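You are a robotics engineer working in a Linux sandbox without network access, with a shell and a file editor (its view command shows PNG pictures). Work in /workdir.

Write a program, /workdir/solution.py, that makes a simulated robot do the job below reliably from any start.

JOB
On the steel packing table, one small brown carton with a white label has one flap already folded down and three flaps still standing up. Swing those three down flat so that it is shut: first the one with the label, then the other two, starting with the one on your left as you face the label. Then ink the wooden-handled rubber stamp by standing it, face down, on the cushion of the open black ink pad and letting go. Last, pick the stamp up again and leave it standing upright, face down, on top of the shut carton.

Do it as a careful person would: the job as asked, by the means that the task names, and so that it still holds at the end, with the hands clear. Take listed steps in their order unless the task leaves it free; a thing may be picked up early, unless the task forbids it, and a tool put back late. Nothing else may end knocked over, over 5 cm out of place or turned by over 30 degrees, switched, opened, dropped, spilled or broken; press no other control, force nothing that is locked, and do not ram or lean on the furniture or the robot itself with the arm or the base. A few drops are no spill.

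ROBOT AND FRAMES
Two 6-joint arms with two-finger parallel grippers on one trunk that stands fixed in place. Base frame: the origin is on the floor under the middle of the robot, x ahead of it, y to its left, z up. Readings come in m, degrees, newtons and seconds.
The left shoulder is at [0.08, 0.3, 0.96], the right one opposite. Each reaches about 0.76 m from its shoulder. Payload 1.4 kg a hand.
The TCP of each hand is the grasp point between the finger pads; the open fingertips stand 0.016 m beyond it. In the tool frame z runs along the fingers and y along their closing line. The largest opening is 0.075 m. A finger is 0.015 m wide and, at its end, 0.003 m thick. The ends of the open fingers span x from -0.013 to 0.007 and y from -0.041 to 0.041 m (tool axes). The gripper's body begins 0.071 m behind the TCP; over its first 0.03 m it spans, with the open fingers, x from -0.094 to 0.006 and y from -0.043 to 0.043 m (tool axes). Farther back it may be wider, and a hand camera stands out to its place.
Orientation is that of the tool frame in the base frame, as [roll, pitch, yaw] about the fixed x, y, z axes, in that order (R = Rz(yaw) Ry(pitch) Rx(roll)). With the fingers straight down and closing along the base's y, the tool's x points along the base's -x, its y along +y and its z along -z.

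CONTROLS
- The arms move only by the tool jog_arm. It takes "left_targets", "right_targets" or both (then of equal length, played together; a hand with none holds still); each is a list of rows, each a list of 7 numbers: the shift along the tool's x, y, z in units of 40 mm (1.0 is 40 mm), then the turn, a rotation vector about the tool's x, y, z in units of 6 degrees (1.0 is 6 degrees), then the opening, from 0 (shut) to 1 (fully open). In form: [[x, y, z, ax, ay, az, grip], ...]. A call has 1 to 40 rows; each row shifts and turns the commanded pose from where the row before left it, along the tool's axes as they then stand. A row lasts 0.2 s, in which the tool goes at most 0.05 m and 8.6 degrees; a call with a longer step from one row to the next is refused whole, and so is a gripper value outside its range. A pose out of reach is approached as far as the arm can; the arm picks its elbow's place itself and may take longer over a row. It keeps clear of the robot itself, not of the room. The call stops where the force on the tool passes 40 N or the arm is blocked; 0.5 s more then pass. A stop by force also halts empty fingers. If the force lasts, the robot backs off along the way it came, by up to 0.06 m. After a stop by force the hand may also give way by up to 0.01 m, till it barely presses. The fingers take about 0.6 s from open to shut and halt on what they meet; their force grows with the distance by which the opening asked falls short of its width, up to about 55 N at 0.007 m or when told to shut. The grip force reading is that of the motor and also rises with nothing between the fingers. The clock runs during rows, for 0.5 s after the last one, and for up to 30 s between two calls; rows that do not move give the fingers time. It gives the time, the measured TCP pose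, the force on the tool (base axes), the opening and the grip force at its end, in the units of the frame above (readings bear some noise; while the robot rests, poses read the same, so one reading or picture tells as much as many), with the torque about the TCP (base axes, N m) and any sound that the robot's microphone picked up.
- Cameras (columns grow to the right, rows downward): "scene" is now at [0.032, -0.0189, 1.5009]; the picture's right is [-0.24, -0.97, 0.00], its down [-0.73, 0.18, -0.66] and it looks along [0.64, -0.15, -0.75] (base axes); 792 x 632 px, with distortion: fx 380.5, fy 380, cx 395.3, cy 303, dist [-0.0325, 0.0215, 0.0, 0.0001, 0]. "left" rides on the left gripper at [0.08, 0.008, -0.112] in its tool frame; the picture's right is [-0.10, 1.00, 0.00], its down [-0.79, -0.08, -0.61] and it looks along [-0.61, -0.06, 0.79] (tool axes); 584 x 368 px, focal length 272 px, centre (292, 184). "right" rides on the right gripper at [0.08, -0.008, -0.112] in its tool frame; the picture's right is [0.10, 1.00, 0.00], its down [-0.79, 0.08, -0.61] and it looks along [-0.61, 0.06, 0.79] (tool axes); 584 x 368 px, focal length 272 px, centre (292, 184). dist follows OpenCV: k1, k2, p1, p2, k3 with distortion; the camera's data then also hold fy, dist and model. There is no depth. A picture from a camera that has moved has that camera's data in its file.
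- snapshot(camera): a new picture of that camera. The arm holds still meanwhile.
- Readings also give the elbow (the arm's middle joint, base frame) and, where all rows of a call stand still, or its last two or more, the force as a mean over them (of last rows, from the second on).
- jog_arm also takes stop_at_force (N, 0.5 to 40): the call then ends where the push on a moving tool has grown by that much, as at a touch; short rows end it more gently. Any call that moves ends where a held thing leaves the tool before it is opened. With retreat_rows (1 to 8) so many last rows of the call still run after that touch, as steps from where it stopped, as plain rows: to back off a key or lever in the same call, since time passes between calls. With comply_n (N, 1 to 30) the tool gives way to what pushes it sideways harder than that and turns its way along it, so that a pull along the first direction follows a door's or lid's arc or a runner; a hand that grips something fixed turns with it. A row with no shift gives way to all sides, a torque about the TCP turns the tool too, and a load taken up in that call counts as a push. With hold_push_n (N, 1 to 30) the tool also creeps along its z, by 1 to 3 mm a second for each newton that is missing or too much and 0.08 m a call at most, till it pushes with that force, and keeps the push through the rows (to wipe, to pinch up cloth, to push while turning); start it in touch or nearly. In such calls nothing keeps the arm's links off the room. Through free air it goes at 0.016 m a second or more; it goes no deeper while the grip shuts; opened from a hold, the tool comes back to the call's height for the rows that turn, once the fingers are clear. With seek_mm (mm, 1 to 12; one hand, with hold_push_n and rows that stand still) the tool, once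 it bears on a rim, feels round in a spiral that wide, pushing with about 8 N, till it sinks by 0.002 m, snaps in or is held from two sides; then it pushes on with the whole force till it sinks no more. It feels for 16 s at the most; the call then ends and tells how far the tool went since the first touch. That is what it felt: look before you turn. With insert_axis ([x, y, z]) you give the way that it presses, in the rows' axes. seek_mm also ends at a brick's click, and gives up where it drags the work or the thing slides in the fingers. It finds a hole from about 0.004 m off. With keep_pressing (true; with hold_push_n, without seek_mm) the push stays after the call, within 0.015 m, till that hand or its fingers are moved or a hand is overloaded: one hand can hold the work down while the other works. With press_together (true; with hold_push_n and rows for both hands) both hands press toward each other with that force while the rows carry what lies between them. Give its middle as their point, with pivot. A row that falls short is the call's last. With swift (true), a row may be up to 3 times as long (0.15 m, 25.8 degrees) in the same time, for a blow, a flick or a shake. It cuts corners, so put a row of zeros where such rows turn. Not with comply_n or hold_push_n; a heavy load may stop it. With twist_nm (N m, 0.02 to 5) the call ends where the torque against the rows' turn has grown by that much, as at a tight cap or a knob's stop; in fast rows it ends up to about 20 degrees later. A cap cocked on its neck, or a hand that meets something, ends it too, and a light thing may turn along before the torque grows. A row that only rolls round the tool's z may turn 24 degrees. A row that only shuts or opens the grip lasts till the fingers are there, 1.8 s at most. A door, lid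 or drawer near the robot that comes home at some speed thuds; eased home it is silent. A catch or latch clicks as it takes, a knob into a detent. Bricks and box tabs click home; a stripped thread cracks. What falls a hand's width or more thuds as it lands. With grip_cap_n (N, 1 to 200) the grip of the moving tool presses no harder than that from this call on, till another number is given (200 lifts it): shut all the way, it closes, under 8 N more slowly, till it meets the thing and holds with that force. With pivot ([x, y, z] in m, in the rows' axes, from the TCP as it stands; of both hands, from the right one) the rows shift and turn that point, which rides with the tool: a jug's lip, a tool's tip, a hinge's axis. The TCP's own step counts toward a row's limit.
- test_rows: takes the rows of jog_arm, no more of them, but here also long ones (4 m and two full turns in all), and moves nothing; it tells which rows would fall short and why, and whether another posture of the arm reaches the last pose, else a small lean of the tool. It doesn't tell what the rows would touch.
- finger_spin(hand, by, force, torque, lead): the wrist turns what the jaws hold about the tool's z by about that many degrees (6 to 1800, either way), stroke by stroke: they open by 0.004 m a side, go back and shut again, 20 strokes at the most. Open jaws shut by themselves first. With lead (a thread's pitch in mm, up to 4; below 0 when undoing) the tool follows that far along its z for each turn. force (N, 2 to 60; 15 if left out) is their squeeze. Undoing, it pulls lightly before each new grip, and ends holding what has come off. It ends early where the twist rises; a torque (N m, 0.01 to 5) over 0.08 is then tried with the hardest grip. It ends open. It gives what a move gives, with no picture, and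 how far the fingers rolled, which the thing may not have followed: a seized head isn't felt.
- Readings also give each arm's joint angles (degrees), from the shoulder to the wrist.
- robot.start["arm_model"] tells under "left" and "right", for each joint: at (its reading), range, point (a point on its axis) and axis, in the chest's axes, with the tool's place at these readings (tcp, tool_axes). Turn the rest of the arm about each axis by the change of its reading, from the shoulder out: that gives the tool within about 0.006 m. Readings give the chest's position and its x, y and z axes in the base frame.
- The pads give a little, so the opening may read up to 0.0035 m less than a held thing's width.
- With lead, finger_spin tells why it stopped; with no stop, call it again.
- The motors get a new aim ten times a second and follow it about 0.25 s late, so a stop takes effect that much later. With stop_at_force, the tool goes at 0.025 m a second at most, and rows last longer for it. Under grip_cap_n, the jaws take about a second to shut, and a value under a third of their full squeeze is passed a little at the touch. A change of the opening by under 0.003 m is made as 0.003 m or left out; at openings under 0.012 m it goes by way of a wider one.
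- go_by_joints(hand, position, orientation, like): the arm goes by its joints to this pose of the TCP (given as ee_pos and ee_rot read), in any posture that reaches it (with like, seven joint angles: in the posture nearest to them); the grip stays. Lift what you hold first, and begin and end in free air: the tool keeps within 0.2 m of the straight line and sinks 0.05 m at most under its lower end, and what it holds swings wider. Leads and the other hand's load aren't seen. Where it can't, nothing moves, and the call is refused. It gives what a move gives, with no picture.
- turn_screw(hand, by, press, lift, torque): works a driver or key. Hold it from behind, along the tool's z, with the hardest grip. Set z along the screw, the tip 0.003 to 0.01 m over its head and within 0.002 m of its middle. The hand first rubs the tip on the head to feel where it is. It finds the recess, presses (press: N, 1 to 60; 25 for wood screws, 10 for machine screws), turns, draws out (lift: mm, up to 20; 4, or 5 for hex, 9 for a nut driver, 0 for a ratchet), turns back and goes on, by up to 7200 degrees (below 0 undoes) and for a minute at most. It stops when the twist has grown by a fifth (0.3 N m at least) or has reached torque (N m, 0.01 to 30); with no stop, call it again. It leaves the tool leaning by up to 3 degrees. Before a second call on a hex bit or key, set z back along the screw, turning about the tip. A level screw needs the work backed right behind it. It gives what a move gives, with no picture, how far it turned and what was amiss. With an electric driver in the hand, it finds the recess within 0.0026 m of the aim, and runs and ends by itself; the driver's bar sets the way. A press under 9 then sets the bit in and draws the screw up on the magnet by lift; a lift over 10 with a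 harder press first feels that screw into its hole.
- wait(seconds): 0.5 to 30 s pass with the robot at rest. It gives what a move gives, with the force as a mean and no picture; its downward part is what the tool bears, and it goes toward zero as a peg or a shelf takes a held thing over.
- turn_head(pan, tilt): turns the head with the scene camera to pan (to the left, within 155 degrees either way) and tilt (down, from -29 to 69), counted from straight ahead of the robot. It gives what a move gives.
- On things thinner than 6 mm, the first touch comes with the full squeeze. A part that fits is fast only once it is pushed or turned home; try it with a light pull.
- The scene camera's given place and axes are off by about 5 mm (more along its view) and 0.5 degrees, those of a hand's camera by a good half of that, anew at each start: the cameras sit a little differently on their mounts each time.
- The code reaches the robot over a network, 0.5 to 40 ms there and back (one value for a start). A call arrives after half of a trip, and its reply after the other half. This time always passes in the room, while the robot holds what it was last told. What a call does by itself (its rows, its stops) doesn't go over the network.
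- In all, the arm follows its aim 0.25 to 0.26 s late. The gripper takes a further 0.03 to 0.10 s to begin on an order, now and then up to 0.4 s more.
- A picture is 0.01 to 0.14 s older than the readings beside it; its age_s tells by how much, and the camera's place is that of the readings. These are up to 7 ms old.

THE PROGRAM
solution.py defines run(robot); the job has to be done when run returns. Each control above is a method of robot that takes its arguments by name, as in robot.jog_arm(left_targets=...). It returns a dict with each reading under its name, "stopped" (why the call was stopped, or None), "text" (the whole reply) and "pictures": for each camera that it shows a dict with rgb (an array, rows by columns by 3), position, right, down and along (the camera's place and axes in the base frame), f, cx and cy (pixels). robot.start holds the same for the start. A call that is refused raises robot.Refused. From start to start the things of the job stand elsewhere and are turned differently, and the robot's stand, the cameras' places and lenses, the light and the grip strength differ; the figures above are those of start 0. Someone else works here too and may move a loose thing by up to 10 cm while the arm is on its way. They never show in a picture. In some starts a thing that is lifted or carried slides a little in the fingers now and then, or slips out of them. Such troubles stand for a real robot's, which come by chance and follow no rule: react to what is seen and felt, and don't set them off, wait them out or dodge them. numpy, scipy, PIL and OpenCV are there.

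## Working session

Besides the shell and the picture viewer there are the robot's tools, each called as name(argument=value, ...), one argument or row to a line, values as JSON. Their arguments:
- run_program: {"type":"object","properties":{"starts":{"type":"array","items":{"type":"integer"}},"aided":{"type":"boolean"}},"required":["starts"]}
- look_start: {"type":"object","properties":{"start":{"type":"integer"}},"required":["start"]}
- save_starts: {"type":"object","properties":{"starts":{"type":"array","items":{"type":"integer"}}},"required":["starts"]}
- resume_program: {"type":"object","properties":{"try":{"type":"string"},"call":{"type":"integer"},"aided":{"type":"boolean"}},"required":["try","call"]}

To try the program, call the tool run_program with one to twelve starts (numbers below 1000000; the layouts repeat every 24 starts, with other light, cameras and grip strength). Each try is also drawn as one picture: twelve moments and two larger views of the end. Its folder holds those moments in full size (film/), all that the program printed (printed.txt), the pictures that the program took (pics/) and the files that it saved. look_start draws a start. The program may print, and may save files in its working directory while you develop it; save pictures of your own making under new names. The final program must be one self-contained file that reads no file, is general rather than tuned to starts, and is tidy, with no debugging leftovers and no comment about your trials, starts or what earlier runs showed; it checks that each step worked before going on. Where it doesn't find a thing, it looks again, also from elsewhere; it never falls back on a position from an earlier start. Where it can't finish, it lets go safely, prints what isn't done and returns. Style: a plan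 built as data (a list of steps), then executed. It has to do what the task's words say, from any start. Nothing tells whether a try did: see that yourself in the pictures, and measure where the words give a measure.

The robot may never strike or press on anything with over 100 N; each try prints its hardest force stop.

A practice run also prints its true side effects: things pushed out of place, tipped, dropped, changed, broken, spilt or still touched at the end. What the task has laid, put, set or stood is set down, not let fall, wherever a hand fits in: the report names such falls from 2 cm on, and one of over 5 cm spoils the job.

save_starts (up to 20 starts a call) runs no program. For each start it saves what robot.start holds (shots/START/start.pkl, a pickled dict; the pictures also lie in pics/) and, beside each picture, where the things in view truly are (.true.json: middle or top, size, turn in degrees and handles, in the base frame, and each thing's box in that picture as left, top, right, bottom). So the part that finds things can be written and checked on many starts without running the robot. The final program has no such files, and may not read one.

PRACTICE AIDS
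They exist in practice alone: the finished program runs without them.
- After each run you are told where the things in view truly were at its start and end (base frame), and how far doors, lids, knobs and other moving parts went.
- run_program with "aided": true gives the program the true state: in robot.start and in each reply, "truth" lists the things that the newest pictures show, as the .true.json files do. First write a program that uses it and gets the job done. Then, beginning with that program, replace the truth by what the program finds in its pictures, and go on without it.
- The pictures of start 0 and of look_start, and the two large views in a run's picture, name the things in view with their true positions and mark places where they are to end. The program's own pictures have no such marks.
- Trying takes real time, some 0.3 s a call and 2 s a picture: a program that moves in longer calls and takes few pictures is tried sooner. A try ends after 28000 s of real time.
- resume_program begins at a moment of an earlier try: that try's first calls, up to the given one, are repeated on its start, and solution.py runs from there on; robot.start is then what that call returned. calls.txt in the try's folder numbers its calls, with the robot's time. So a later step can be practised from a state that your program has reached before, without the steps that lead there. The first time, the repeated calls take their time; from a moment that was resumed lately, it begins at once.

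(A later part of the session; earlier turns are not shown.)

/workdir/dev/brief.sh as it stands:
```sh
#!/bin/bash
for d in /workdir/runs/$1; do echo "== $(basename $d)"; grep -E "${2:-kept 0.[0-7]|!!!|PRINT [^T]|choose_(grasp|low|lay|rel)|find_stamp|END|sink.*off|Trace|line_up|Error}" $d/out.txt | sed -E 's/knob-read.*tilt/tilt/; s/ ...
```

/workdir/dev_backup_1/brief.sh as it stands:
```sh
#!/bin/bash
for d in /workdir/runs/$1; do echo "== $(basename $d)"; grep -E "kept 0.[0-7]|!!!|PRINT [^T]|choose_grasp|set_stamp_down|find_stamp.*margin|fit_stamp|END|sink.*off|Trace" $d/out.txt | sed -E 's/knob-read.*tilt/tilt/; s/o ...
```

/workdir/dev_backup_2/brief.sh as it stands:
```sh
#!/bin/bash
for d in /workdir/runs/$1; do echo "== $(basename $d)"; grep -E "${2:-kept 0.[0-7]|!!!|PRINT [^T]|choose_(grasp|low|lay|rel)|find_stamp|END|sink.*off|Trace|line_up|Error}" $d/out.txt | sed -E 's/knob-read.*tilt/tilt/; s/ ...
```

run_program(
  starts=[8024,8025,8026,8027,8028,8029,8030,8031],
)

```text
start 8024: the program ran to its end; ended at 304 s after 170 calls; force stops 0; side effects: none; picture: runs/019_start8024/film.png
truly, at the start (base frame, m): printed parcel carton front flap middle [0.518, 0.02, 1.048], turned to -1.7 degrees (shut 90.0, open -10.0); printed parcel carton left flap middle [0.612, 0.112, 1.049], turned to -0.0 degrees (shut 90.0, open -10.0); printed parcel carton right flap middle [0.62, -0.065, 1.049], turned to -1.0 degrees (shut 90.0, open -10.0); rubber stamp middle [0.533, 0.32, 0.839], turned 53.0 degrees; ink pad top [0.755, 0.303, 0.814], turned -110.0 degrees; printed parcel carton middle [0.616, 0.024, 0.901], turned -88.0 degrees; snack catalogue middle [0.504, 0.488, 0.802], turned -85.0 degrees; snack catalogue middle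 [0.504, 0.491, 0.807], turned -87.0 degrees; snack catalogue middle [0.504, 0.494, 0.811], turned -88.0 degrees; ink pad middle [0.789, 0.291, 0.808], turned -110.0 degrees; printed parcel carton back flap middle [0.663, 0.026, 0.999], turned to 90.0 degrees (shut 90.0, open -10.0)
truly, at the end (base frame, m): printed parcel carton front flap middle [0.569, 0.022, 0.996], turned to 92.9 degrees (shut 90.0, open -10.0); printed parcel carton left flap middle [0.614, 0.065, 1.002], turned to 90.2 degrees (shut 90.0, open -10.0); printed parcel carton right flap middle [0.618, -0.017, 1.003], turned to 88.2 degrees (shut 90.0, open -10.0); rubber stamp middle [0.597, 0.067, 1.042], turned 42.0 degrees; ink pad top [0.755, 0.303, 0.814], turned -110.0 degrees; printed parcel carton middle [0.616, 0.024, 0.901], turned -88.0 degrees; long parcel carton front flap middle [0.479, -0.76, 1.047], turned to -10.0 degrees (shut 90.0, open -10.0); snack catalogue middle [0.504, 0.494, 0.811], turned -88.0 degrees; snack catalogue middle [0.504, 0.491, 0.807], turned -87.0 degrees; snack catalogue middle [0.504, 0.488, 0.802], turned -85.0 degrees; long parcel carton left flap middle [0.582, -0.664, 1.049], turned to 1.4 degrees (shut 90.0, open -10.0); chocolate bar middle [0.53, 0.74, 0.807], turned 0.0 degrees
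truly, parts that move: printed parcel carton front flap turns from 90 (shut) to -10 (open) degrees: -1.7 at the start, -1.7 to 92.9 on the way, 92.9 at the end; printed parcel carton left flap turns from 90 (shut) to -10 (open) degrees: -0 at the start, -0 to 90.2 on the way, 90.2 at the end; printed parcel carton right flap turns from 90 (shut) to -10 (open) degrees: -1 at the start, -1 to 88.2 on the way, 88.2 at the end; printed parcel carton back flap turns from 90 (shut) to -10 (open) degrees: 90 at the start, 90 to 90.2 on the way, 90.2 at the end; long parcel carton front flap turns from 90 (shut) to -10 (open) degrees: -10 at the start, -10 to -10 on the way, -10 at the end; long parcel carton left flap turns from 90 (shut) to -10 (open) degrees: 1.4 at the start, 1.4 to 1.4 on the way, 1.4 at the end; rice cracker case front flap turns from 90 (shut) to -10 (open) degrees: 97.2 at the start, 97.2 to 97.2 on the way, 97.2 at the end; half packed parcel carton left flap turns from 90 (shut) to -10 (open) degrees: -6.2 at the start, -6.2 to -6.2 on the way, -6.2 at the end
The carton is shut and the inked stamp stands on it.

start 8025: the program ran to its end; ended at 300 s after 147 calls; force stops 0; side effects: none; picture: runs/019_start8025/film.png
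truly, at the start (base frame, m): printed parcel carton front flap middle [0.468, -0.043, 1.048], turned to -1.7 degrees (shut 90.0, open -10.0); printed parcel carton left flap middle [0.562, 0.049, 1.049], turned to -0.0 degrees (shut 90.0, open -10.0); printed parcel carton right flap middle [0.57, -0.128, 1.049], turned to -1.0 degrees (shut 90.0, open -10.0); rubber stamp middle [0.399, 0.264, 0.839], turned -106.0 degrees; ink pad top [0.629, 0.234, 0.814], turned 151.0 degrees; printed parcel carton middle [0.566, -0.039, 0.901], turned -88.0 degrees; snack catalogue middle [0.454, 0.426, 0.802], turned -85.0 degrees; snack catalogue middle [0.454, 0.429, 0.807], turned -87.0 degrees; snack catalogue middle [0.454, 0.432, 0.811], turned -88.0 degrees; ink pad middle [0.612, 0.202, 0.808], turned 151.0 degrees; printed parcel carton back flap middle [0.613, -0.037, 0.999], turned to 90.0 degrees (shut 90.0, open -10.0)
truly, at the end (base frame, m): printed parcel carton front flap middle [0.519, -0.041, 0.996], turned to 92.9 degrees (shut 90.0, open -10.0); printed parcel carton left flap middle [0.565, 0.002, 1.002], turned to 90.2 degrees (shut 90.0, open -10.0); printed parcel carton right flap middle [0.568, -0.08, 1.003], turned to 88.2 degrees (shut 90.0, open -10.0); rubber stamp middle [0.567, 0.006, 1.042], turned -57.0 degrees; ink pad top [0.629, 0.234, 0.814], turned 151.0 degrees; printed parcel carton middle [0.566, -0.039, 0.901], turned -88.0 degrees; snack catalogue middle [0.454, 0.432, 0.811], turned -88.0 degrees; snack catalogue middle [0.454, 0.429, 0.807], turned -87.0 degrees; long parcel carton front flap middle [0.429, -0.76, 1.047], turned to -10.0 degrees (shut 90.0, open -10.0); snack catalogue middle [0.454, 0.426, 0.802], turned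 -85.0 degrees; long parcel carton left flap middle [0.532, -0.664, 1.049], turned to 1.4 degrees (shut 90.0, open -10.0); chocolate bar middle [0.48, 0.74, 0.807], turned 0.0 degrees; long parcel carton middle [0.539, -0.751, 0.901], turned -85.0 degrees
truly, parts that move: printed parcel carton front flap turns from 90 (shut) to -10 (open) degrees: -1.7 at the start, -1.7 to 92.9 on the way, 92.9 at the end; printed parcel carton left flap turns from 90 (shut) to -10 (open) degrees: -0 at the start, -0 to 90.2 on the way, 90.2 at the end; printed parcel carton right flap turns from 90 (shut) to -10 (open) degrees: -1 at the start, -1 to 88.3 on the way, 88.2 at the end; printed parcel carton back flap turns from 90 (shut) to -10 (open) degrees: 90 at the start, 90 to 90.3 on the way, 90.3 at the end; long parcel carton front flap turns from 90 (shut) to -10 (open) degrees: -10 at the start, -10 to -10 on the way, -10 at the end; long parcel carton left flap turns from 90 (shut) to -10 (open) degrees: 1.4 at the start, 1.4 to 1.4 on the way, 1.4 at the end; rice cracker case front flap turns from 90 (shut) to -10 (open) degrees: 97.2 at the start, 97.2 to 97.2 on the way, 97.2 at the end; half packed parcel carton left flap turns from 90 (shut) to -10 (open) degrees: -6.2 at the start, -6.2 to -6.2 on the way, -6.2 at the end
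The carton is shut and the inked stamp stands on it.

start 8026: the program ran to its end; ended at 302 s after 152 calls; force stops 0; side effects: none; picture: runs/019_start8026/film.png
truly, at the start (base frame, m): printed parcel carton front flap middle [0.468, -0.197, 1.048], turned to -1.7 degrees (shut 90.0, open -10.0); printed parcel carton left flap middle [0.562, -0.105, 1.049], turned to -0.0 degrees (shut 90.0, open -10.0); printed parcel carton right flap middle [0.57, -0.282, 1.049], turned to -1.0 degrees (shut 90.0, open -10.0); rubber stamp middle [0.522, 0.099, 0.839], turned -160.0 degrees; ink pad top [0.676, 0.091, 0.814], turned -19.0 degrees; printed parcel carton middle [0.566, -0.193, 0.901], turned -88.0 degrees; snack catalogue middle [0.454, 0.278, 0.811], turned -88.0 degrees; snack catalogue middle [0.454, 0.275, 0.807], turned -87.0 degrees; snack catalogue middle [0.454, 0.272, 0.802], turned -85.0 degrees; printed parcel carton back flap middle [0.613, -0.191, 0.999], turned to 90.0 degrees (shut 90.0, open -10.0); ink pad middle [0.688, 0.125, 0.808], turned -19.0 degrees
truly, at the end (base frame, m): printed parcel carton front flap middle [0.519, -0.195, 0.995], turned to 94.3 degrees (shut 90.0, open -10.0); printed parcel carton left flap middle [0.565, -0.152, 1.002], turned to 90.2 degrees (shut 90.0, open -10.0); printed parcel carton right flap middle [0.568, -0.234, 1.003], turned to 88.2 degrees (shut 90.0, open -10.0); rubber stamp middle [0.553, -0.142, 1.042], turned 154.0 degrees; ink pad top [0.676, 0.091, 0.814], turned -19.0 degrees; printed parcel carton middle [0.566, -0.193, 0.901], turned -88.0 degrees; long parcel carton front flap middle [0.429, -0.76, 1.047], turned to -10.0 degrees (shut 90.0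, open -10.0); long parcel carton left flap middle [0.532, -0.664, 1.049], turned to 1.4 degrees (shut 90.0, open -10.0); chocolate bar middle [0.48, 0.74, 0.807], turned 0.0 degrees; snack catalogue middle [0.454, 0.278, 0.811], turned -88.0 degrees; snack catalogue middle [0.454, 0.275, 0.807], turned -87.0 degrees; snack catalogue middle [0.454, 0.272, 0.802], turned -85.0 degrees; long parcel carton middle [0.539, -0.751, 0.901], turned -85.0 degrees; chocolate bar middle [0.48, 0.84, 0.807], turned 0.0 degrees
truly, parts that move: printed parcel carton front flap turns from 90 (shut) to -10 (open) degrees: -1.7 at the start, -1.7 to 94.3 on the way, 94.3 at the end; printed parcel carton left flap turns from 90 (shut) to -10 (open) degrees: -0 at the start, -0 to 90.2 on the way, 90.2 at the end; printed parcel carton right flap turns from 90 (shut) to -10 (open) degrees: -1 at the start, -1 to 88.3 on the way, 88.2 at the end; printed parcel carton back flap turns from 90 (shut) to -10 (open) degrees: 90 at the start, 90 to 90.2 on the way, 90.2 at the end; long parcel carton left flap turns from 90 (shut) to -10 (open) degrees: 1.4 at the start, 1.4 to 1.4 on the way, 1.4 at the end; long parcel carton front flap turns from 90 (shut) to -10 (open) degrees: -10 at the start, -10 to -10 on the way, -10 at the end; rice cracker case front flap turns from 90 (shut) to -10 (open) degrees: 97.2 at the start, 97.2 to 97.2 on the way, 97.2 at the end; long parcel carton back flap turns from 90 (shut) to -10 (open) degrees: -7 at the start, -7 to -7 on the way, -7 at the end
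The carton is shut and the inked stamp stands on it.

start 8027: the program ran to its end; ended at 309 s after 154 calls; force stops 0; side effects: none; picture: runs/019_start8027/film.png
truly, at the start (base frame, m): printed parcel carton front flap middle [0.468, -0.098, 1.048], turned to -1.7 degrees (shut 90.0, open -10.0); printed parcel carton left flap middle [0.562, -0.006, 1.049], turned to -0.0 degrees (shut 90.0, open -10.0); printed parcel carton right flap middle [0.57, -0.183, 1.049], turned to -1.0 degrees (shut 90.0, open -10.0); rubber stamp middle [0.42, 0.221, 0.839], turned 38.0 degrees; ink pad top [0.637, 0.166, 0.814], turned -48.0 degrees; printed parcel carton middle [0.566, -0.094, 0.901], turned -88.0 degrees; snack catalogue middle [0.454, 0.377, 0.811], turned -88.0 degrees; snack catalogue middle [0.454, 0.374, 0.807], turned -87.0 degrees; snack catalogue middle [0.454, 0.371, 0.802], turned -85.0 degrees; ink pad middle [0.664, 0.19, 0.808], turned -48.0 degrees; printed parcel carton back flap middle [0.613, -0.092, 0.999], turned to 90.0 degrees (shut 90.0, open -10.0); long parcel carton left flap middle [0.532, -0.564, 1.049], turned to 1.4 degrees (shut 90.0, open -10.0); long parcel carton middle [0.539, -0.651, 0.901], turned -85.0 degrees
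truly, at the end (base frame, m): printed parcel carton front flap middle [0.519, -0.096, 0.997], turned to 91.9 degrees (shut 90.0, open -10.0); printed parcel carton left flap middle [0.565, -0.053, 1.002], turned to 90.2 degrees (shut 90.0, open -10.0); printed parcel carton right flap middle [0.568, -0.135, 1.004], turned to 88.1 degrees (shut 90.0, open -10.0); rubber stamp middle [0.563, -0.045, 1.042], turned -70.0 degrees; ink pad top [0.637, 0.166, 0.814], turned -48.0 degrees; printed parcel carton middle [0.566, -0.094, 0.901], turned -88.0 degrees; long parcel carton front flap middle [0.429, -0.66, 1.047], turned to -10.0 degrees (shut 90.0, open -10.0); long parcel carton left flap middle [0.532, -0.564, 1.049], turned to 1.4 degrees (shut 90.0, open -10.0); snack catalogue middle [0.454, 0.377, 0.811], turned -88.0 degrees; snack catalogue middle [0.454, 0.374, 0.807], turned -87.0 degrees; snack catalogue middle [0.454, 0.371, 0.802], turned -85.0 degrees; long parcel carton middle [0.539, -0.651, 0.901], turned -85.0 degrees
truly, parts that move: printed parcel carton front flap turns from 90 (shut) to -10 (open) degrees: -1.7 at the start, -1.7 to 91.9 on the way, 91.9 at the end; printed parcel carton left flap turns from 90 (shut) to -10 (open) degrees: -0 at the start, -0 to 90.2 on the way, 90.2 at the end; printed parcel carton right flap turns from 90 (shut) to -10 (open) degrees: -1 at the start, -1 to 88.3 on the way, 88.1 at the end; printed parcel carton back flap turns from 90 (shut) to -10 (open) degrees: 90 at the start, 90 to 90.3 on the way, 90.3 at the end; long parcel carton left flap turns from 90 (shut) to -10 (open) degrees: 1.4 at the start, 1.4 to 1.4 on the way, 1.4 at the end; long parcel carton right flap turns from 90 (shut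) to -10 (open) degrees: 0 at the start, 0 to 0 on the way, 0 at the end; rice cracker case front flap turns from 90 (shut) to -10 (open) degrees: 97.2 at the start, 97.2 to 97.2 on the way, 97.2 at the end; long parcel carton back flap turns from 90 (shut) to -10 (open) degrees: -7 at the start, -7 to -7 on the way, -7 at the end
The carton is shut and the inked stamp stands on it.

start 8028: the program ran to its end; ended at 301 s after 154 calls; force stops 0; side effects: none; picture: runs/019_start8028/film.png
truly, at the start (base frame, m): printed parcel carton front flap middle [0.518, -0.006, 1.048], turned to -1.7 degrees (shut 90.0, open -10.0); printed parcel carton left flap middle [0.612, 0.086, 1.049], turned to -0.0 degrees (shut 90.0, open -10.0); printed parcel carton right flap middle [0.62, -0.091, 1.049], turned to -1.0 degrees (shut 90.0, open -10.0); rubber stamp middle [0.467, 0.294, 0.839], turned -6.0 degrees; ink pad top [0.627, 0.175, 0.814], turned -38.0 degrees; printed parcel carton middle [0.616, -0.002, 0.901], turned -88.0 degrees; snack catalogue middle [0.504, 0.462, 0.802], turned -85.0 degrees; snack catalogue middle [0.504, 0.465, 0.807], turned -87.0 degrees; snack catalogue middle [0.504, 0.468, 0.811], turned -88.0 degrees; ink pad middle [0.649, 0.203, 0.808], turned -38.0 degrees; long parcel carton left flap middle [0.582, -0.614, 1.049], turned to 1.4 degrees (shut 90.0, open -10.0); printed parcel carton back flap middle [0.663, 0.0, 0.999], turned to 90.0 degrees (shut 90.0, open -10.0); long parcel carton middle [0.589, -0.701, 0.901], turned -85.0 degrees; long parcel carton front flap middle [0.479, -0.71, 1.047], turned to -10.0 degrees (shut 90.0, open -10.0)
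truly, at the end (base frame, m): printed parcel carton front flap middle [0.569, -0.004, 0.996], turned to 93.1 degrees (shut 90.0, open -10.0); printed parcel carton left flap middle [0.614, 0.039, 1.002], turned to 90.2 degrees (shut 90.0, open -10.0); printed parcel carton right flap middle [0.618, -0.043, 1.004], turned to 88.2 degrees (shut 90.0, open -10.0); rubber stamp middle [0.588, 0.04, 1.042], turned -51.0 degrees; ink pad top [0.627, 0.175, 0.814], turned -38.0 degrees; printed parcel carton middle [0.616, -0.002, 0.901], turned -88.0 degrees; long parcel carton front flap middle [0.479, -0.71, 1.047], turned to -10.0 degrees (shut 90.0, open -10.0); snack catalogue middle [0.504, 0.468, 0.811], turned -88.0 degrees; snack catalogue middle [0.504, 0.465, 0.807], turned -87.0 degrees; snack catalogue middle [0.504, 0.462, 0.802], turned -85.0 degrees; long parcel carton left flap middle [0.582, -0.614, 1.049], turned to 1.4 degrees (shut 90.0, open -10.0); long parcel carton middle [0.589, -0.701, 0.901], turned -85.0 degrees; chocolate bar middle [0.53, 0.79, 0.807], turned 0.0 degrees
truly, parts that move: printed parcel carton front flap turns from 90 (shut) to -10 (open) degrees: -1.7 at the start, -1.7 to 93.1 on the way, 93.1 at the end; printed parcel carton left flap turns from 90 (shut) to -10 (open) degrees: -0 at the start, -0 to 90.2 on the way, 90.2 at the end; printed parcel carton right flap turns from 90 (shut) to -10 (open) degrees: -1 at the start, -1 to 88.3 on the way, 88.2 at the end; long parcel carton left flap turns from 90 (shut) to -10 (open) degrees: 1.4 at the start, 1.4 to 1.4 on the way, 1.4 at the end; printed parcel carton back flap turns from 90 (shut) to -10 (open) degrees: 90 at the start, 90 to 90.3 on the way, 90.3 at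 the end; long parcel carton front flap turns from 90 (shut) to -10 (open) degrees: -10 at the start, -10 to -10 on the way, -10 at the end; rice cracker case front flap turns from 90 (shut) to -10 (open) degrees: 97.2 at the start, 97.2 to 97.2 on the way, 97.2 at the end
The carton is shut and the inked stamp stands on it.

start 8029: the program ran to its end; ended at 294 s after 146 calls; force stops 0; side effects: none; picture: runs/019_start8029/film.png
truly, at the start (base frame, m): printed parcel carton front flap middle [0.468, 0.028, 1.048], turned to -1.7 degrees (shut 90.0, open -10.0); printed parcel carton left flap middle [0.562, 0.12, 1.049], turned to -0.0 degrees (shut 90.0, open -10.0); printed parcel carton right flap middle [0.57, -0.057, 1.049], turned to -1.0 degrees (shut 90.0, open -10.0); rubber stamp middle [0.413, 0.196, 0.839], turned -131.0 degrees; ink pad top [0.619, 0.223, 0.814], turned 79.0 degrees; printed parcel carton middle [0.566, 0.032, 0.901], turned -88.0 degrees; snack catalogue middle [0.454, 0.496, 0.802], turned -85.0 degrees; snack catalogue middle [0.454, 0.499, 0.807], turned -87.0 degrees; snack catalogue middle [0.454, 0.502, 0.811], turned -88.0 degrees; ink pad middle [0.583, 0.23, 0.808], turned 79.0 degrees; printed parcel carton back flap middle [0.613, 0.034, 0.999], turned to 90.0 degrees (shut 90.0, open -10.0); long parcel carton middle [0.539, -0.701, 0.901], turned -85.0 degrees
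truly, at the end (base frame, m): printed parcel carton front flap middle [0.519, 0.03, 0.998], turned to 91.3 degrees (shut 90.0, open -10.0); printed parcel carton left flap middle [0.565, 0.073, 1.002], turned to 90.2 degrees (shut 90.0, open -10.0); printed parcel carton right flap middle [0.568, -0.009, 1.003], turned to 88.2 degrees (shut 90.0, open -10.0); rubber stamp middle [0.557, 0.08, 1.042], turned -113.0 degrees; ink pad top [0.619, 0.223, 0.814], turned 79.0 degrees; printed parcel carton middle [0.566, 0.032, 0.901], turned -88.0 degrees; long parcel carton front flap middle [0.429, -0.71, 1.047], turned to -10.0 degrees (shut 90.0, open -10.0); snack catalogue middle [0.454, 0.502, 0.811], turned -88.0 degrees; snack catalogue middle [0.454, 0.499, 0.807], turned -87.0 degrees; snack catalogue middle [0.454, 0.496, 0.802], turned -85.0 degrees; long parcel carton left flap middle [0.532, -0.614, 1.049], turned to 1.4 degrees (shut 90.0, open -10.0); long parcel carton middle [0.539, -0.701, 0.901], turned -85.0 degrees; chocolate bar middle [0.48, 0.79, 0.807], turned 0.0 degrees
truly, parts that move: printed parcel carton front flap turns from 90 (shut) to -10 (open) degrees: -1.7 at the start, -1.7 to 91.3 on the way, 91.3 at the end; printed parcel carton left flap turns from 90 (shut) to -10 (open) degrees: -0 at the start, -0 to 90.2 on the way, 90.2 at the end; printed parcel carton right flap turns from 90 (shut) to -10 (open) degrees: -1 at the start, -1 to 88.2 on the way, 88.2 at the end; printed parcel carton back flap turns from 90 (shut) to -10 (open) degrees: 90 at the start, 90 to 90.2 on the way, 90.2 at the end; long parcel carton front flap turns from 90 (shut) to -10 (open) degrees: -10 at the start, -10 to -10 on the way, -10 at the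 end; long parcel carton left flap turns from 90 (shut) to -10 (open) degrees: 1.4 at the start, 1.4 to 1.4 on the way, 1.4 at the end; long parcel carton right flap turns from 90 (shut) to -10 (open) degrees: 0 at the start, 0 to 0 on the way, 0 at the end; rice cracker case front flap turns from 90 (shut) to -10 (open) degrees: 97.2 at the start, 97.2 to 97.2 on the way, 97.2 at the end
The carton is shut and the inked stamp stands on it.

start 8030: the program ran to its end; ended at 402 s after 196 calls; force stops 0; side effects: none; picture: runs/019_start8030/film.png
truly, at the start (base frame, m): printed parcel carton front flap middle [0.418, -0.205, 1.048], turned to -1.7 degrees (shut 90.0, open -10.0); printed parcel carton left flap middle [0.512, -0.113, 1.049], turned to -0.0 degrees (shut 90.0, open -10.0); printed parcel carton right flap middle [0.52, -0.29, 1.049], turned to -1.0 degrees (shut 90.0, open -10.0); rubber stamp middle [0.389, -0.056, 0.839], turned -140.0 degrees; ink pad top [0.564, 0.044, 0.814], turned -90.0 degrees; printed parcel carton middle [0.516, -0.201, 0.901], turned -88.0 degrees; snack catalogue middle [0.404, 0.269, 0.811], turned -88.0 degrees; snack catalogue middle [0.404, 0.266, 0.807], turned -87.0 degrees; snack catalogue middle [0.404, 0.263, 0.802], turned -85.0 degrees; can of sweet red beans middle [0.558, -0.199, 0.861], turned -90.0 degrees; long parcel carton left flap middle [0.482, -0.614, 1.049], turned to 1.4 degrees (shut 90.0, open -10.0); printed parcel carton back flap middle [0.563, -0.199, 0.999], turned to 90.0 degrees (shut 90.0, open -10.0); long parcel carton middle [0.489, -0.701, 0.901], turned -85.0 degrees; ink pad middle [0.6, 0.044, 0.808], turned -90.0 degrees; long parcel carton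 front flap middle [0.379, -0.71, 1.047], turned to -10.0 degrees (shut 90.0, open -10.0); long parcel carton back flap middle [0.598, -0.692, 1.048], turned to -7.0 degrees (shut 90.0, open -10.0)
truly, at the end (base frame, m): printed parcel carton front flap middle [0.469, -0.203, 0.997], turned to 92.3 degrees (shut 90.0, open -10.0); printed parcel carton left flap middle [0.515, -0.16, 1.002], turned to 90.2 degrees (shut 90.0, open -10.0); printed parcel carton right flap middle [0.518, -0.242, 1.004], turned to 88.1 degrees (shut 90.0, open -10.0); rubber stamp middle [0.51, -0.159, 1.042], turned -106.0 degrees; ink pad top [0.564, 0.044, 0.814], turned -90.0 degrees; printed parcel carton middle [0.516, -0.201, 0.901], turned -88.0 degrees; long parcel carton front flap middle [0.379, -0.71, 1.047], turned to -10.0 degrees (shut 90.0, open -10.0); long parcel carton left flap middle [0.482, -0.614, 1.049], turned to 1.4 degrees (shut 90.0, open -10.0); long parcel carton middle [0.489, -0.701, 0.901], turned -85.0 degrees; snack catalogue middle [0.404, 0.269, 0.811], turned -88.0 degrees; snack catalogue middle [0.404, 0.266, 0.807], turned -87.0 degrees; snack catalogue middle [0.404, 0.263, 0.802], turned -85.0 degrees; chocolate bar middle [0.43, 0.79, 0.807], turned 0.0 degrees; long parcel carton back flap middle [0.598, -0.692, 1.048], turned to -7.0 degrees (shut 90.0, open -10.0)
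truly, parts that move: printed parcel carton front flap turns from 90 (shut) to -10 (open) degrees: -1.7 at the start, -1.7 to 92.3 on the way, 92.3 at the end; printed parcel carton left flap turns from 90 (shut) to -10 (open) degrees: -0 at the start, -0 to 90.2 on the way, 90.2 at the end; printed parcel carton right flap turns from 90 (shut) to -10 (open) degrees: -1 at the start, -1 to 88.2 on the way, 88.1 at the end; long parcel carton left flap turns from 90 (shut) to -10 (open) degrees: 1.4 at the start, 1.4 to 1.4 on the way, 1.4 at the end; printed parcel carton back flap turns from 90 (shut) to -10 (open) degrees: 90 at the start, 90 to 90.2 on the way, 90.2 at the end; long parcel carton front flap turns from 90 (shut) to -10 (open) degrees: -10 at the start, -10 to -10 on the way, -10 at the end; long parcel carton back flap turns from 90 (shut) to -10 (open) degrees: -7 at the start, -7 to -7 on the way, -7 at the end; long parcel carton right flap turns from 90 (shut) to -10 (open) degrees: 0 at the start, 0 to 0 on the way, 0 at the end
stand the stamp on the ink pad's cushion: not yet done
stand the stamp on the carton: the right arm has no clear way
stand the stamp on the carton: not yet done
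The carton is shut and the inked stamp stands on it.

start 8031: the program ran to its end; ended at 305 s after 152 calls; force stops 0; side effects: none; picture: runs/019_start8031/film.png
truly, at the start (base frame, m): printed parcel carton front flap middle [0.418, -0.14, 1.048], turned to -1.7 degrees (shut 90.0, open -10.0); printed parcel carton left flap middle [0.512, -0.048, 1.049], turned to -0.0 degrees (shut 90.0, open -10.0); printed parcel carton right flap middle [0.52, -0.225, 1.049], turned to -1.0 degrees (shut 90.0, open -10.0); rubber stamp middle [0.389, 0.107, 0.839], turned -72.0 degrees; ink pad top [0.564, 0.109, 0.814], turned -90.0 degrees; printed parcel carton middle [0.516, -0.136, 0.901], turned -88.0 degrees; snack catalogue middle [0.404, 0.334, 0.811], turned -88.0 degrees; snack catalogue middle [0.404, 0.331, 0.807], turned -87.0 degrees; snack catalogue middle [0.404, 0.328, 0.802], turned -85.0 degrees; can of sweet red beans middle [0.558, -0.134, 0.861], turned -90.0 degrees; printed parcel carton back flap middle [0.563, -0.134, 0.999], turned to 90.0 degrees (shut 90.0, open -10.0); ink pad middle [0.6, 0.109, 0.808], turned -90.0 degrees; long parcel carton left flap middle [0.482, -0.564, 1.049], turned to 1.4 degrees (shut 90.0, open -10.0); long parcel carton middle [0.489, -0.651, 0.901], turned -85.0 degrees; long parcel carton front flap middle [0.379, -0.66, 1.047], turned to -10.0 degrees (shut 90.0, open -10.0); long parcel carton back flap middle [0.598, -0.642, 1.048], turned to -7.0 degrees (shut 90.0, open -10.0)
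truly, at the end (base frame, m): printed parcel carton front flap middle [0.469, -0.138, 0.997], turned to 91.6 degrees (shut 90.0, open -10.0); printed parcel carton left flap middle [0.515, -0.095, 1.002], turned to 90.2 degrees (shut 90.0, open -10.0); printed parcel carton right flap middle [0.518, -0.177, 1.003], turned to 88.2 degrees (shut 90.0, open -10.0); rubber stamp middle [0.51, -0.094, 1.042], turned -109.0 degrees; ink pad top [0.564, 0.109, 0.814], turned -90.0 degrees; printed parcel carton middle [0.516, -0.136, 0.901], turned -88.0 degrees; long parcel carton front flap middle [0.379, -0.66, 1.047], turned to -10.0 degrees (shut 90.0, open -10.0); long parcel carton left flap middle [0.482, -0.564, 1.049], turned to 1.4 degrees (shut 90.0, open -10.0); long parcel carton middle [0.489, -0.651, 0.901], turned -85.0 degrees; snack catalogue middle [0.404, 0.334, 0.811], turned -88.0 degrees; snack catalogue middle [0.404, 0.331, 0.807], turned -87.0 degrees; snack catalogue middle [0.404, 0.328, 0.802], turned -85.0 degrees; long parcel carton right flap middle [0.497, -0.739, 1.049], turned to 0.0 degrees (shut 90.0, open -10.0); long parcel carton back flap middle [0.598, -0.642, 1.048], turned to -7.0 degrees (shut 90.0, open -10.0); chocolate bar middle [0.43, 0.84, 0.807], turned 0.0 degrees
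truly, parts that move: printed parcel carton front flap turns from 90 (shut) to -10 (open) degrees: -1.7 at the start, -1.7 to 91.6 on the way, 91.6 at the end; printed parcel carton left flap turns from 90 (shut) to -10 (open) degrees: -0 at the start, -0 to 90.2 on the way, 90.2 at the end; printed parcel carton right flap turns from 90 (shut) to -10 (open) degrees: -1 at the start, -1 to 88.3 on the way, 88.2 at the end; printed parcel carton back flap turns from 90 (shut) to -10 (open) degrees: 90 at the start, 90 to 90.3 on the way, 90.3 at the end; long parcel carton left flap turns from 90 (shut) to -10 (open) degrees: 1.4 at the start, 1.4 to 1.4 on the way, 1.4 at the end; long parcel carton front flap turns from 90 (shut) to -10 (open) degrees: -10 at the start, -10 to -10 on the way, -10 at the end; long parcel carton back flap turns from 90 (shut) to -10 (open) degrees: -7 at the start, -7 to -7 on the way, -7 at the end; long parcel carton right flap turns from 90 (shut) to -10 (open) degrees: 0 at the start, 0 to 0 on the way, 0 at the end
The carton is shut and the inked stamp stands on it.
```

```bash
cd /workdir/dev; ./brief.sh '019*' 'kept 0.[0-7]|!!!|PRINT [^T]|choose_(grasp|low|lay|rel)|margin -?[0-9]|Trace|Error' ; sed -n '/choose_grasp/,$p' ../runs/019_start8030/out.txt | grep -v best_of | cut -c1-170
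```

```text
== 019_start8024
[96] grasp left skew -15 tilt 65
[109] release [0.773 0.308 0.869] skew 0 tilt 65 lean 65 twist 66 knob [-5 0 -5]
[130] F stands [65. 0. 0.] mid [0.771 0.307 0.853] n=5 0.67 0.67 L0.51 0.32 L0.28 margin 12 
[131] F stands [63. 0. 0.] mid [0.771 0.307 0.853] n=5 0.67 0.67 L0.50 0.32 L0.29 margin 12 
[131] grasp left skew 0 tilt 65
[145] release [0.617 0.072 1.056] skew 0 tilt 65 lean 65 twist 63 knob [-8 0 -4]
== 019_start8025
[71] grasp left skew -70 tilt 40
[84] release [0.634 0.239 0.868] skew 5 tilt 40 lean 40 twist 150 knob [-7 0 -5]
[105] F stands [148. 0. 0.] mid [0.636 0.237 0.853] n=5 0.68 0.68 L0.50 0.37 L0.30 margin 13 
[106] F stands [149. 0. 0.] mid [0.635 0.238 0.853] n=5 0.68 0.68 L0.50 0.37 L0.35 margin 13 
[106] grasp left skew 0 tilt 60
[121] release [0.579 0.009 1.058] skew 0 tilt 60 lean 60 twist 154 knob [-6 0 -4]
!!! short call 143 ["left hand out of reach, approached as far as the arm can: row 1 (row 1: the arm can't take that pose from this posture; short by 0.0 m and 3.0 degree
== 019_start8026
[77] grasp left skew 25 tilt 55
[93] release [0.679 0.092 0.869] skew -10 tilt 55 lean 55 twist 14 knob [-4 0 -6]
[113] F stands [-10. 0. 0.] mid [0.675 0.096 0.853] n=5 0.71 0.71 L0.52 L0.41 0.38 margin 9 
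[114] F stands [-10. 0. 0.] mid [0.675 0.096 0.853] n=5 0.71 0.71 L0.53 L0.41 0.38 margin 9 
[114] grasp right skew 0 tilt 70
[128] release [ 0.561 -0.145 1.059] skew -0 tilt 70 lean 70 twist -40 knob [-4 0 -6]
== 019_start8027
[75] grasp left skew 85 tilt 40
[92] release [0.637 0.171 0.865] skew -0 tilt 40 lean 40 twist -37 knob [-8 0 -8]
[115] F stands [-50. 0. 0.] mid [0.63 0.174 0.853] n=5 0.68 0.68 L0.44 0.38 L0.37 margin 11 
[116] F stands [-49. 0. 0.] mid [0.63 0.174 0.853] n=5 0.69 0.68 L0.42 0.38 L0.37 margin 11 
[116] grasp left skew 0 tilt 60
[130] release [ 0.564 -0.045 1.059] skew 0 tilt 65 lean 60 twist -36 knob [-7 0 -4]
== 019_start8028
[80] grasp left skew 0 tilt 45
[93] release [0.618 0.176 0.868] skew -20 tilt 45 lean 45 twist -2 knob [-7 0 -4]
[118] F stands [-34. 0. 0.] mid [0.619 0.178 0.853] n=5 0.71 0.70 L0.47 0.37 L0.30 margin 12 
[119] F stands [-34. 0. 0.] mid [0.619 0.178 0.853] n=5 0.71 0.70 L0.49 L0.43 0.39 margin 12 
[119] grasp left skew 0 tilt 60
[133] release [0.585 0.041 1.059] skew 0 tilt 60 lean 60 twist -22 knob [-6 0 -3]
== 019_start8029
[73] grasp left skew -20 tilt 40
[86] release [0.616 0.221 0.868] skew 5 tilt 40 lean 40 twist 83 knob [-7 0 -4]
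[106] F stands [82. 0. 0.] mid [0.62 0.218 0.853] n=5 0.69 0.68 L0.43 L0.40 0.37 margin 12 
[107] F stands [82. 0. 0.] mid [0.62 0.218 0.853] n=5 0.68 0.68 L0.43 L0.40 0.37 margin 12 
[107] grasp left skew 0 tilt 55
[119] release [0.567 0.075 1.058] skew 0 tilt 55 lean 55 twist 89 knob [-6 0 -4]
== 019_start8030
[75] grasp left skew -20 tilt 40
[89] release [0.564 0.054 0.869] skew 10 tilt 40 lean 40 twist 105 knob [-5 0 -4]
PRINT stand the stamp on the ink pad's cushion: not yet done
[112] F stands [90. 0. 0.] mid [0.555 0.048 0.853] n=5 0.69 0.69 L0.47 L0.39 0.32 margin 5 
[112] grasp left skew 0 tilt 40
[114] kept 0.73 stamp
[129] release [0.564 0.054 0.87 ] skew 0 tilt 40 lean 40 twist 117 knob [-5 0 -4]
[149] F stands [91. 0. 0.] mid [0.562 0.055 0.853] n=5 0.69 0.69 L0.49 L0.35 0.34 margin 12 
[150] F stands [91. 0. 0.] mid [0.562 0.055 0.853] n=5 0.69 0.69 L0.49 L0.36 0.35 margin 12 
[150] grasp right skew 0 tilt 40
[170] release [ 0.518 -0.145 1.056] skew -0 tilt 40 lean 40 twist 59 knob [-4 0 -7]
PRINT stand the stamp on the carton: the right arm has no clear way
PRINT stand the stamp on the carton: not yet done
[171] release [ 0.515 -0.146 1.056] skew 0 tilt 40 lean 40 twist 59 knob [-4 0 -7]
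== 019_start8031
[75] grasp left skew 0 tilt 40
[93] release [0.569 0.114 0.867] skew -25 tilt 40 lean 40 twist 137 knob [-6 0 -6]
[118] F stands [92. 0. 0.] mid [0.57 0.114 0.853] n=5 0.68 0.68 L0.46 L0.39 0.36 margin 14 
[119] F stands [92. 0. 0.] mid [0.57 0.113 0.853] n=5 0.68 0.68 L0.46 L0.40 0.35 margin 14 
[119] grasp left skew 0 tilt 60
[131] release [ 0.522 -0.09 1.057] skew 0 tilt 60 lean 60 twist 110 knob [-6 0 -6]
  [75] choose_grasp left skew -20 tilt 40
  [81] fit_about m 0.70 shift [ -2 -16  11] turn [-1. -0.  1.] (6s)
  [83] fit_about m 0.69 shift [ 0  1 -1] turn [-1.  0.  1.]
  [85] fit_about m 0.68 shift [ 0  1 -1] turn [-3. -0.  0.]
  [85] line_up offset [ 4 23 -9] miss [ 0 -1  0] (19s)
  [87] set_grip 0.0 open 0.0291 lag [0 3 1]
  [89] take_stamp open 0.0291 lag [ -2   4 -12] (40s)
  [89] choose_release [0.564 0.054 0.869] skew 10 tilt 40 lean 40 twist 105 knob [-5  0 -4]
  [96] fit_about m 0.65 shift [-2 -1  0] turn [-1. -2.  1.]
  [106] sink off [2 1] True z 0.868 open 0.0294 lag [11 -5  9]  (6s)
  [107] set_grip 1.0 open 0.0749 lag [ 3 -1  2]
  [108] set_stamp_down stands [89.  0.  0.] mid [0.562 0.056 0.853]  (10s)
  [111] find_carton [ 0.518 -0.19   0.8    0.032  0.     0.   ] flaps [None, None, None] (22s)
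  [111] find_pad [0.628 0.053 0.8   1.557 0.    0.   ] (8s)
  [111] find_stamp stands [90.  0.  0.] mid [0.565 0.049 0.839] n=5 0.69 0.69 L0.49 L0.39 0.32 (10s)
PRINT stand the stamp on the ink pad's cushion: not yet done
  [112] find_carton [ 0.518 -0.19   0.8    0.029  0.     0.   ] flaps [None, None, None] (29s)
  [112] find_pad [0.565 0.053 0.8   4.72  0.    0.   ] (7s)
  [112] find_stamp stands [90.  0.  0.] mid [0.555 0.048 0.853] n=5 0.69 0.69 L0.47 L0.39 0.32 margin 5  (12s)
  [112] choose_grasp left skew 0 tilt 40
  [114] kept 0.73 stamp
  [120] fit_about m 0.72 shift [6 5 0] turn [-2. -1.  1.] (5s)
  [123] fit_about m 0.69 shift [0 3 0] turn [-3. -2.  1.] (5s)
  [125] fit_about m 0.68 shift [-1  1  0] turn [-3. -2.  1.]
  [125] line_up offset [-1 14 -8] miss [0 0 1] (19s)
  [127] set_grip 0.0 open 0.0298 lag [-2  0  2]
  [129] take_stamp open 0.0298 lag [ -3   1 -13] (37s)
  [129] choose_release [0.564 0.054 0.87 ] skew 0 tilt 40 lean 40 twist 117 knob [-5  0 -4]
  [134] fit_about m 0.64 shift [ 0 -1 -1] turn [-3. -2. -1.] (5s)
  [144] sink off [ 2 -1] True z 0.870 open 0.0298 lag [10 -7  9]  (6s)
  [145] set_grip 1.0 open 0.0746 lag [ 1 -2  1]
  [146] set_stamp_down stands [91.  0.  0.] mid [0.563 0.054 0.853]  (9s)
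  [149] find_carton [ 0.518 -0.19   0.8    0.032  0.     0.   ] flaps [None, None, None] (17s)
  [149] find_pad [ 0.565  0.053  0.8   -1.564  0.     0.   ] (7s)
  [149] find_stamp stands [91.  0.  0.] mid [0.562 0.055 0.853] n=5 0.69 0.69 L0.49 L0.35 0.34 margin 12  (14s)
  [150] find_carton [ 0.518 -0.19   0.8    0.032  0.     0.   ] flaps [None, None, None] (19s)
  [150] find_pad [ 0.565  0.053  0.8   -1.564  0.     0.   ]
  [150] find_stamp stands [91.  0.  0.] mid [0.562 0.055 0.853] n=5 0.69 0.69 L0.49 L0.36 0.35 margin 12 
  [150] choose_grasp right skew 0 tilt 40
  [160] fit_about m 0.76 shift [3 1 0] turn [0. 0. 3.]
  [163] fit_about m 0.74 shift [3 0 0] turn [-0.  1.  3.]
  [166] fit_about m 0.75 shift [ 1 -4  2] turn [0. 0. 3.]
  [166] line_up offset [-4 14  6] miss [ 3 -3 -3] (11s)
  [168] set_grip 0.0 open 0.0294 lag [0 1 5]
  [170] take_stamp open 0.0294 lag [ -4   0 -10] (32s)
  [170] choose_release [ 0.518 -0.145  1.056] skew -0 tilt 40 lean 40 twist 59 knob [-4  0 -7]
PRINT stand the stamp on the carton: the right arm has no clear way
PRINT stand the stamp on the carton: not yet done
  [171] find_carton [ 0.516 -0.191  0.8    0.046  0.     0.   ] flaps [None, None, None] (8s)
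  [171] find_pad [0.585 0.001 0.8   0.004 0.    0.   ]
  [171] choose_release [ 0.515 -0.146  1.056] skew 0 tilt 40 lean 40 twist 59 knob [-4  0 -7]
  [180] fit_about m 0.60 shift [-1  1  0] turn [-0.  1. -0.]
  [191] sink off [-3  0] True z 1.056 open 0.0294 lag [ 6  2 10]  (7s)
  [192] set_grip 1.0 open 0.0749 lag [1 0 3]
  [193] set_stamp_down stands [78.  0.  0.] mid [ 0.51  -0.146  1.042]  (10s)
  [196] find_carton [ 0.518 -0.19   0.8    0.032  0.     0.   ] flaps [None, None, None] (7s)
  [196] find_pad [0.565 0.053 0.8   4.72  0.    0.   ]
  [196] find_stamp stands [75.  0.  0.] mid [ 0.509 -0.149  1.042] n=5 0.65 0.65 L0.44 0.38 L0.22 (3s)
PRINT The carton is shut and the inked stamp stands on it.
END [None, None, None] {} calls 196 real 746 s
```

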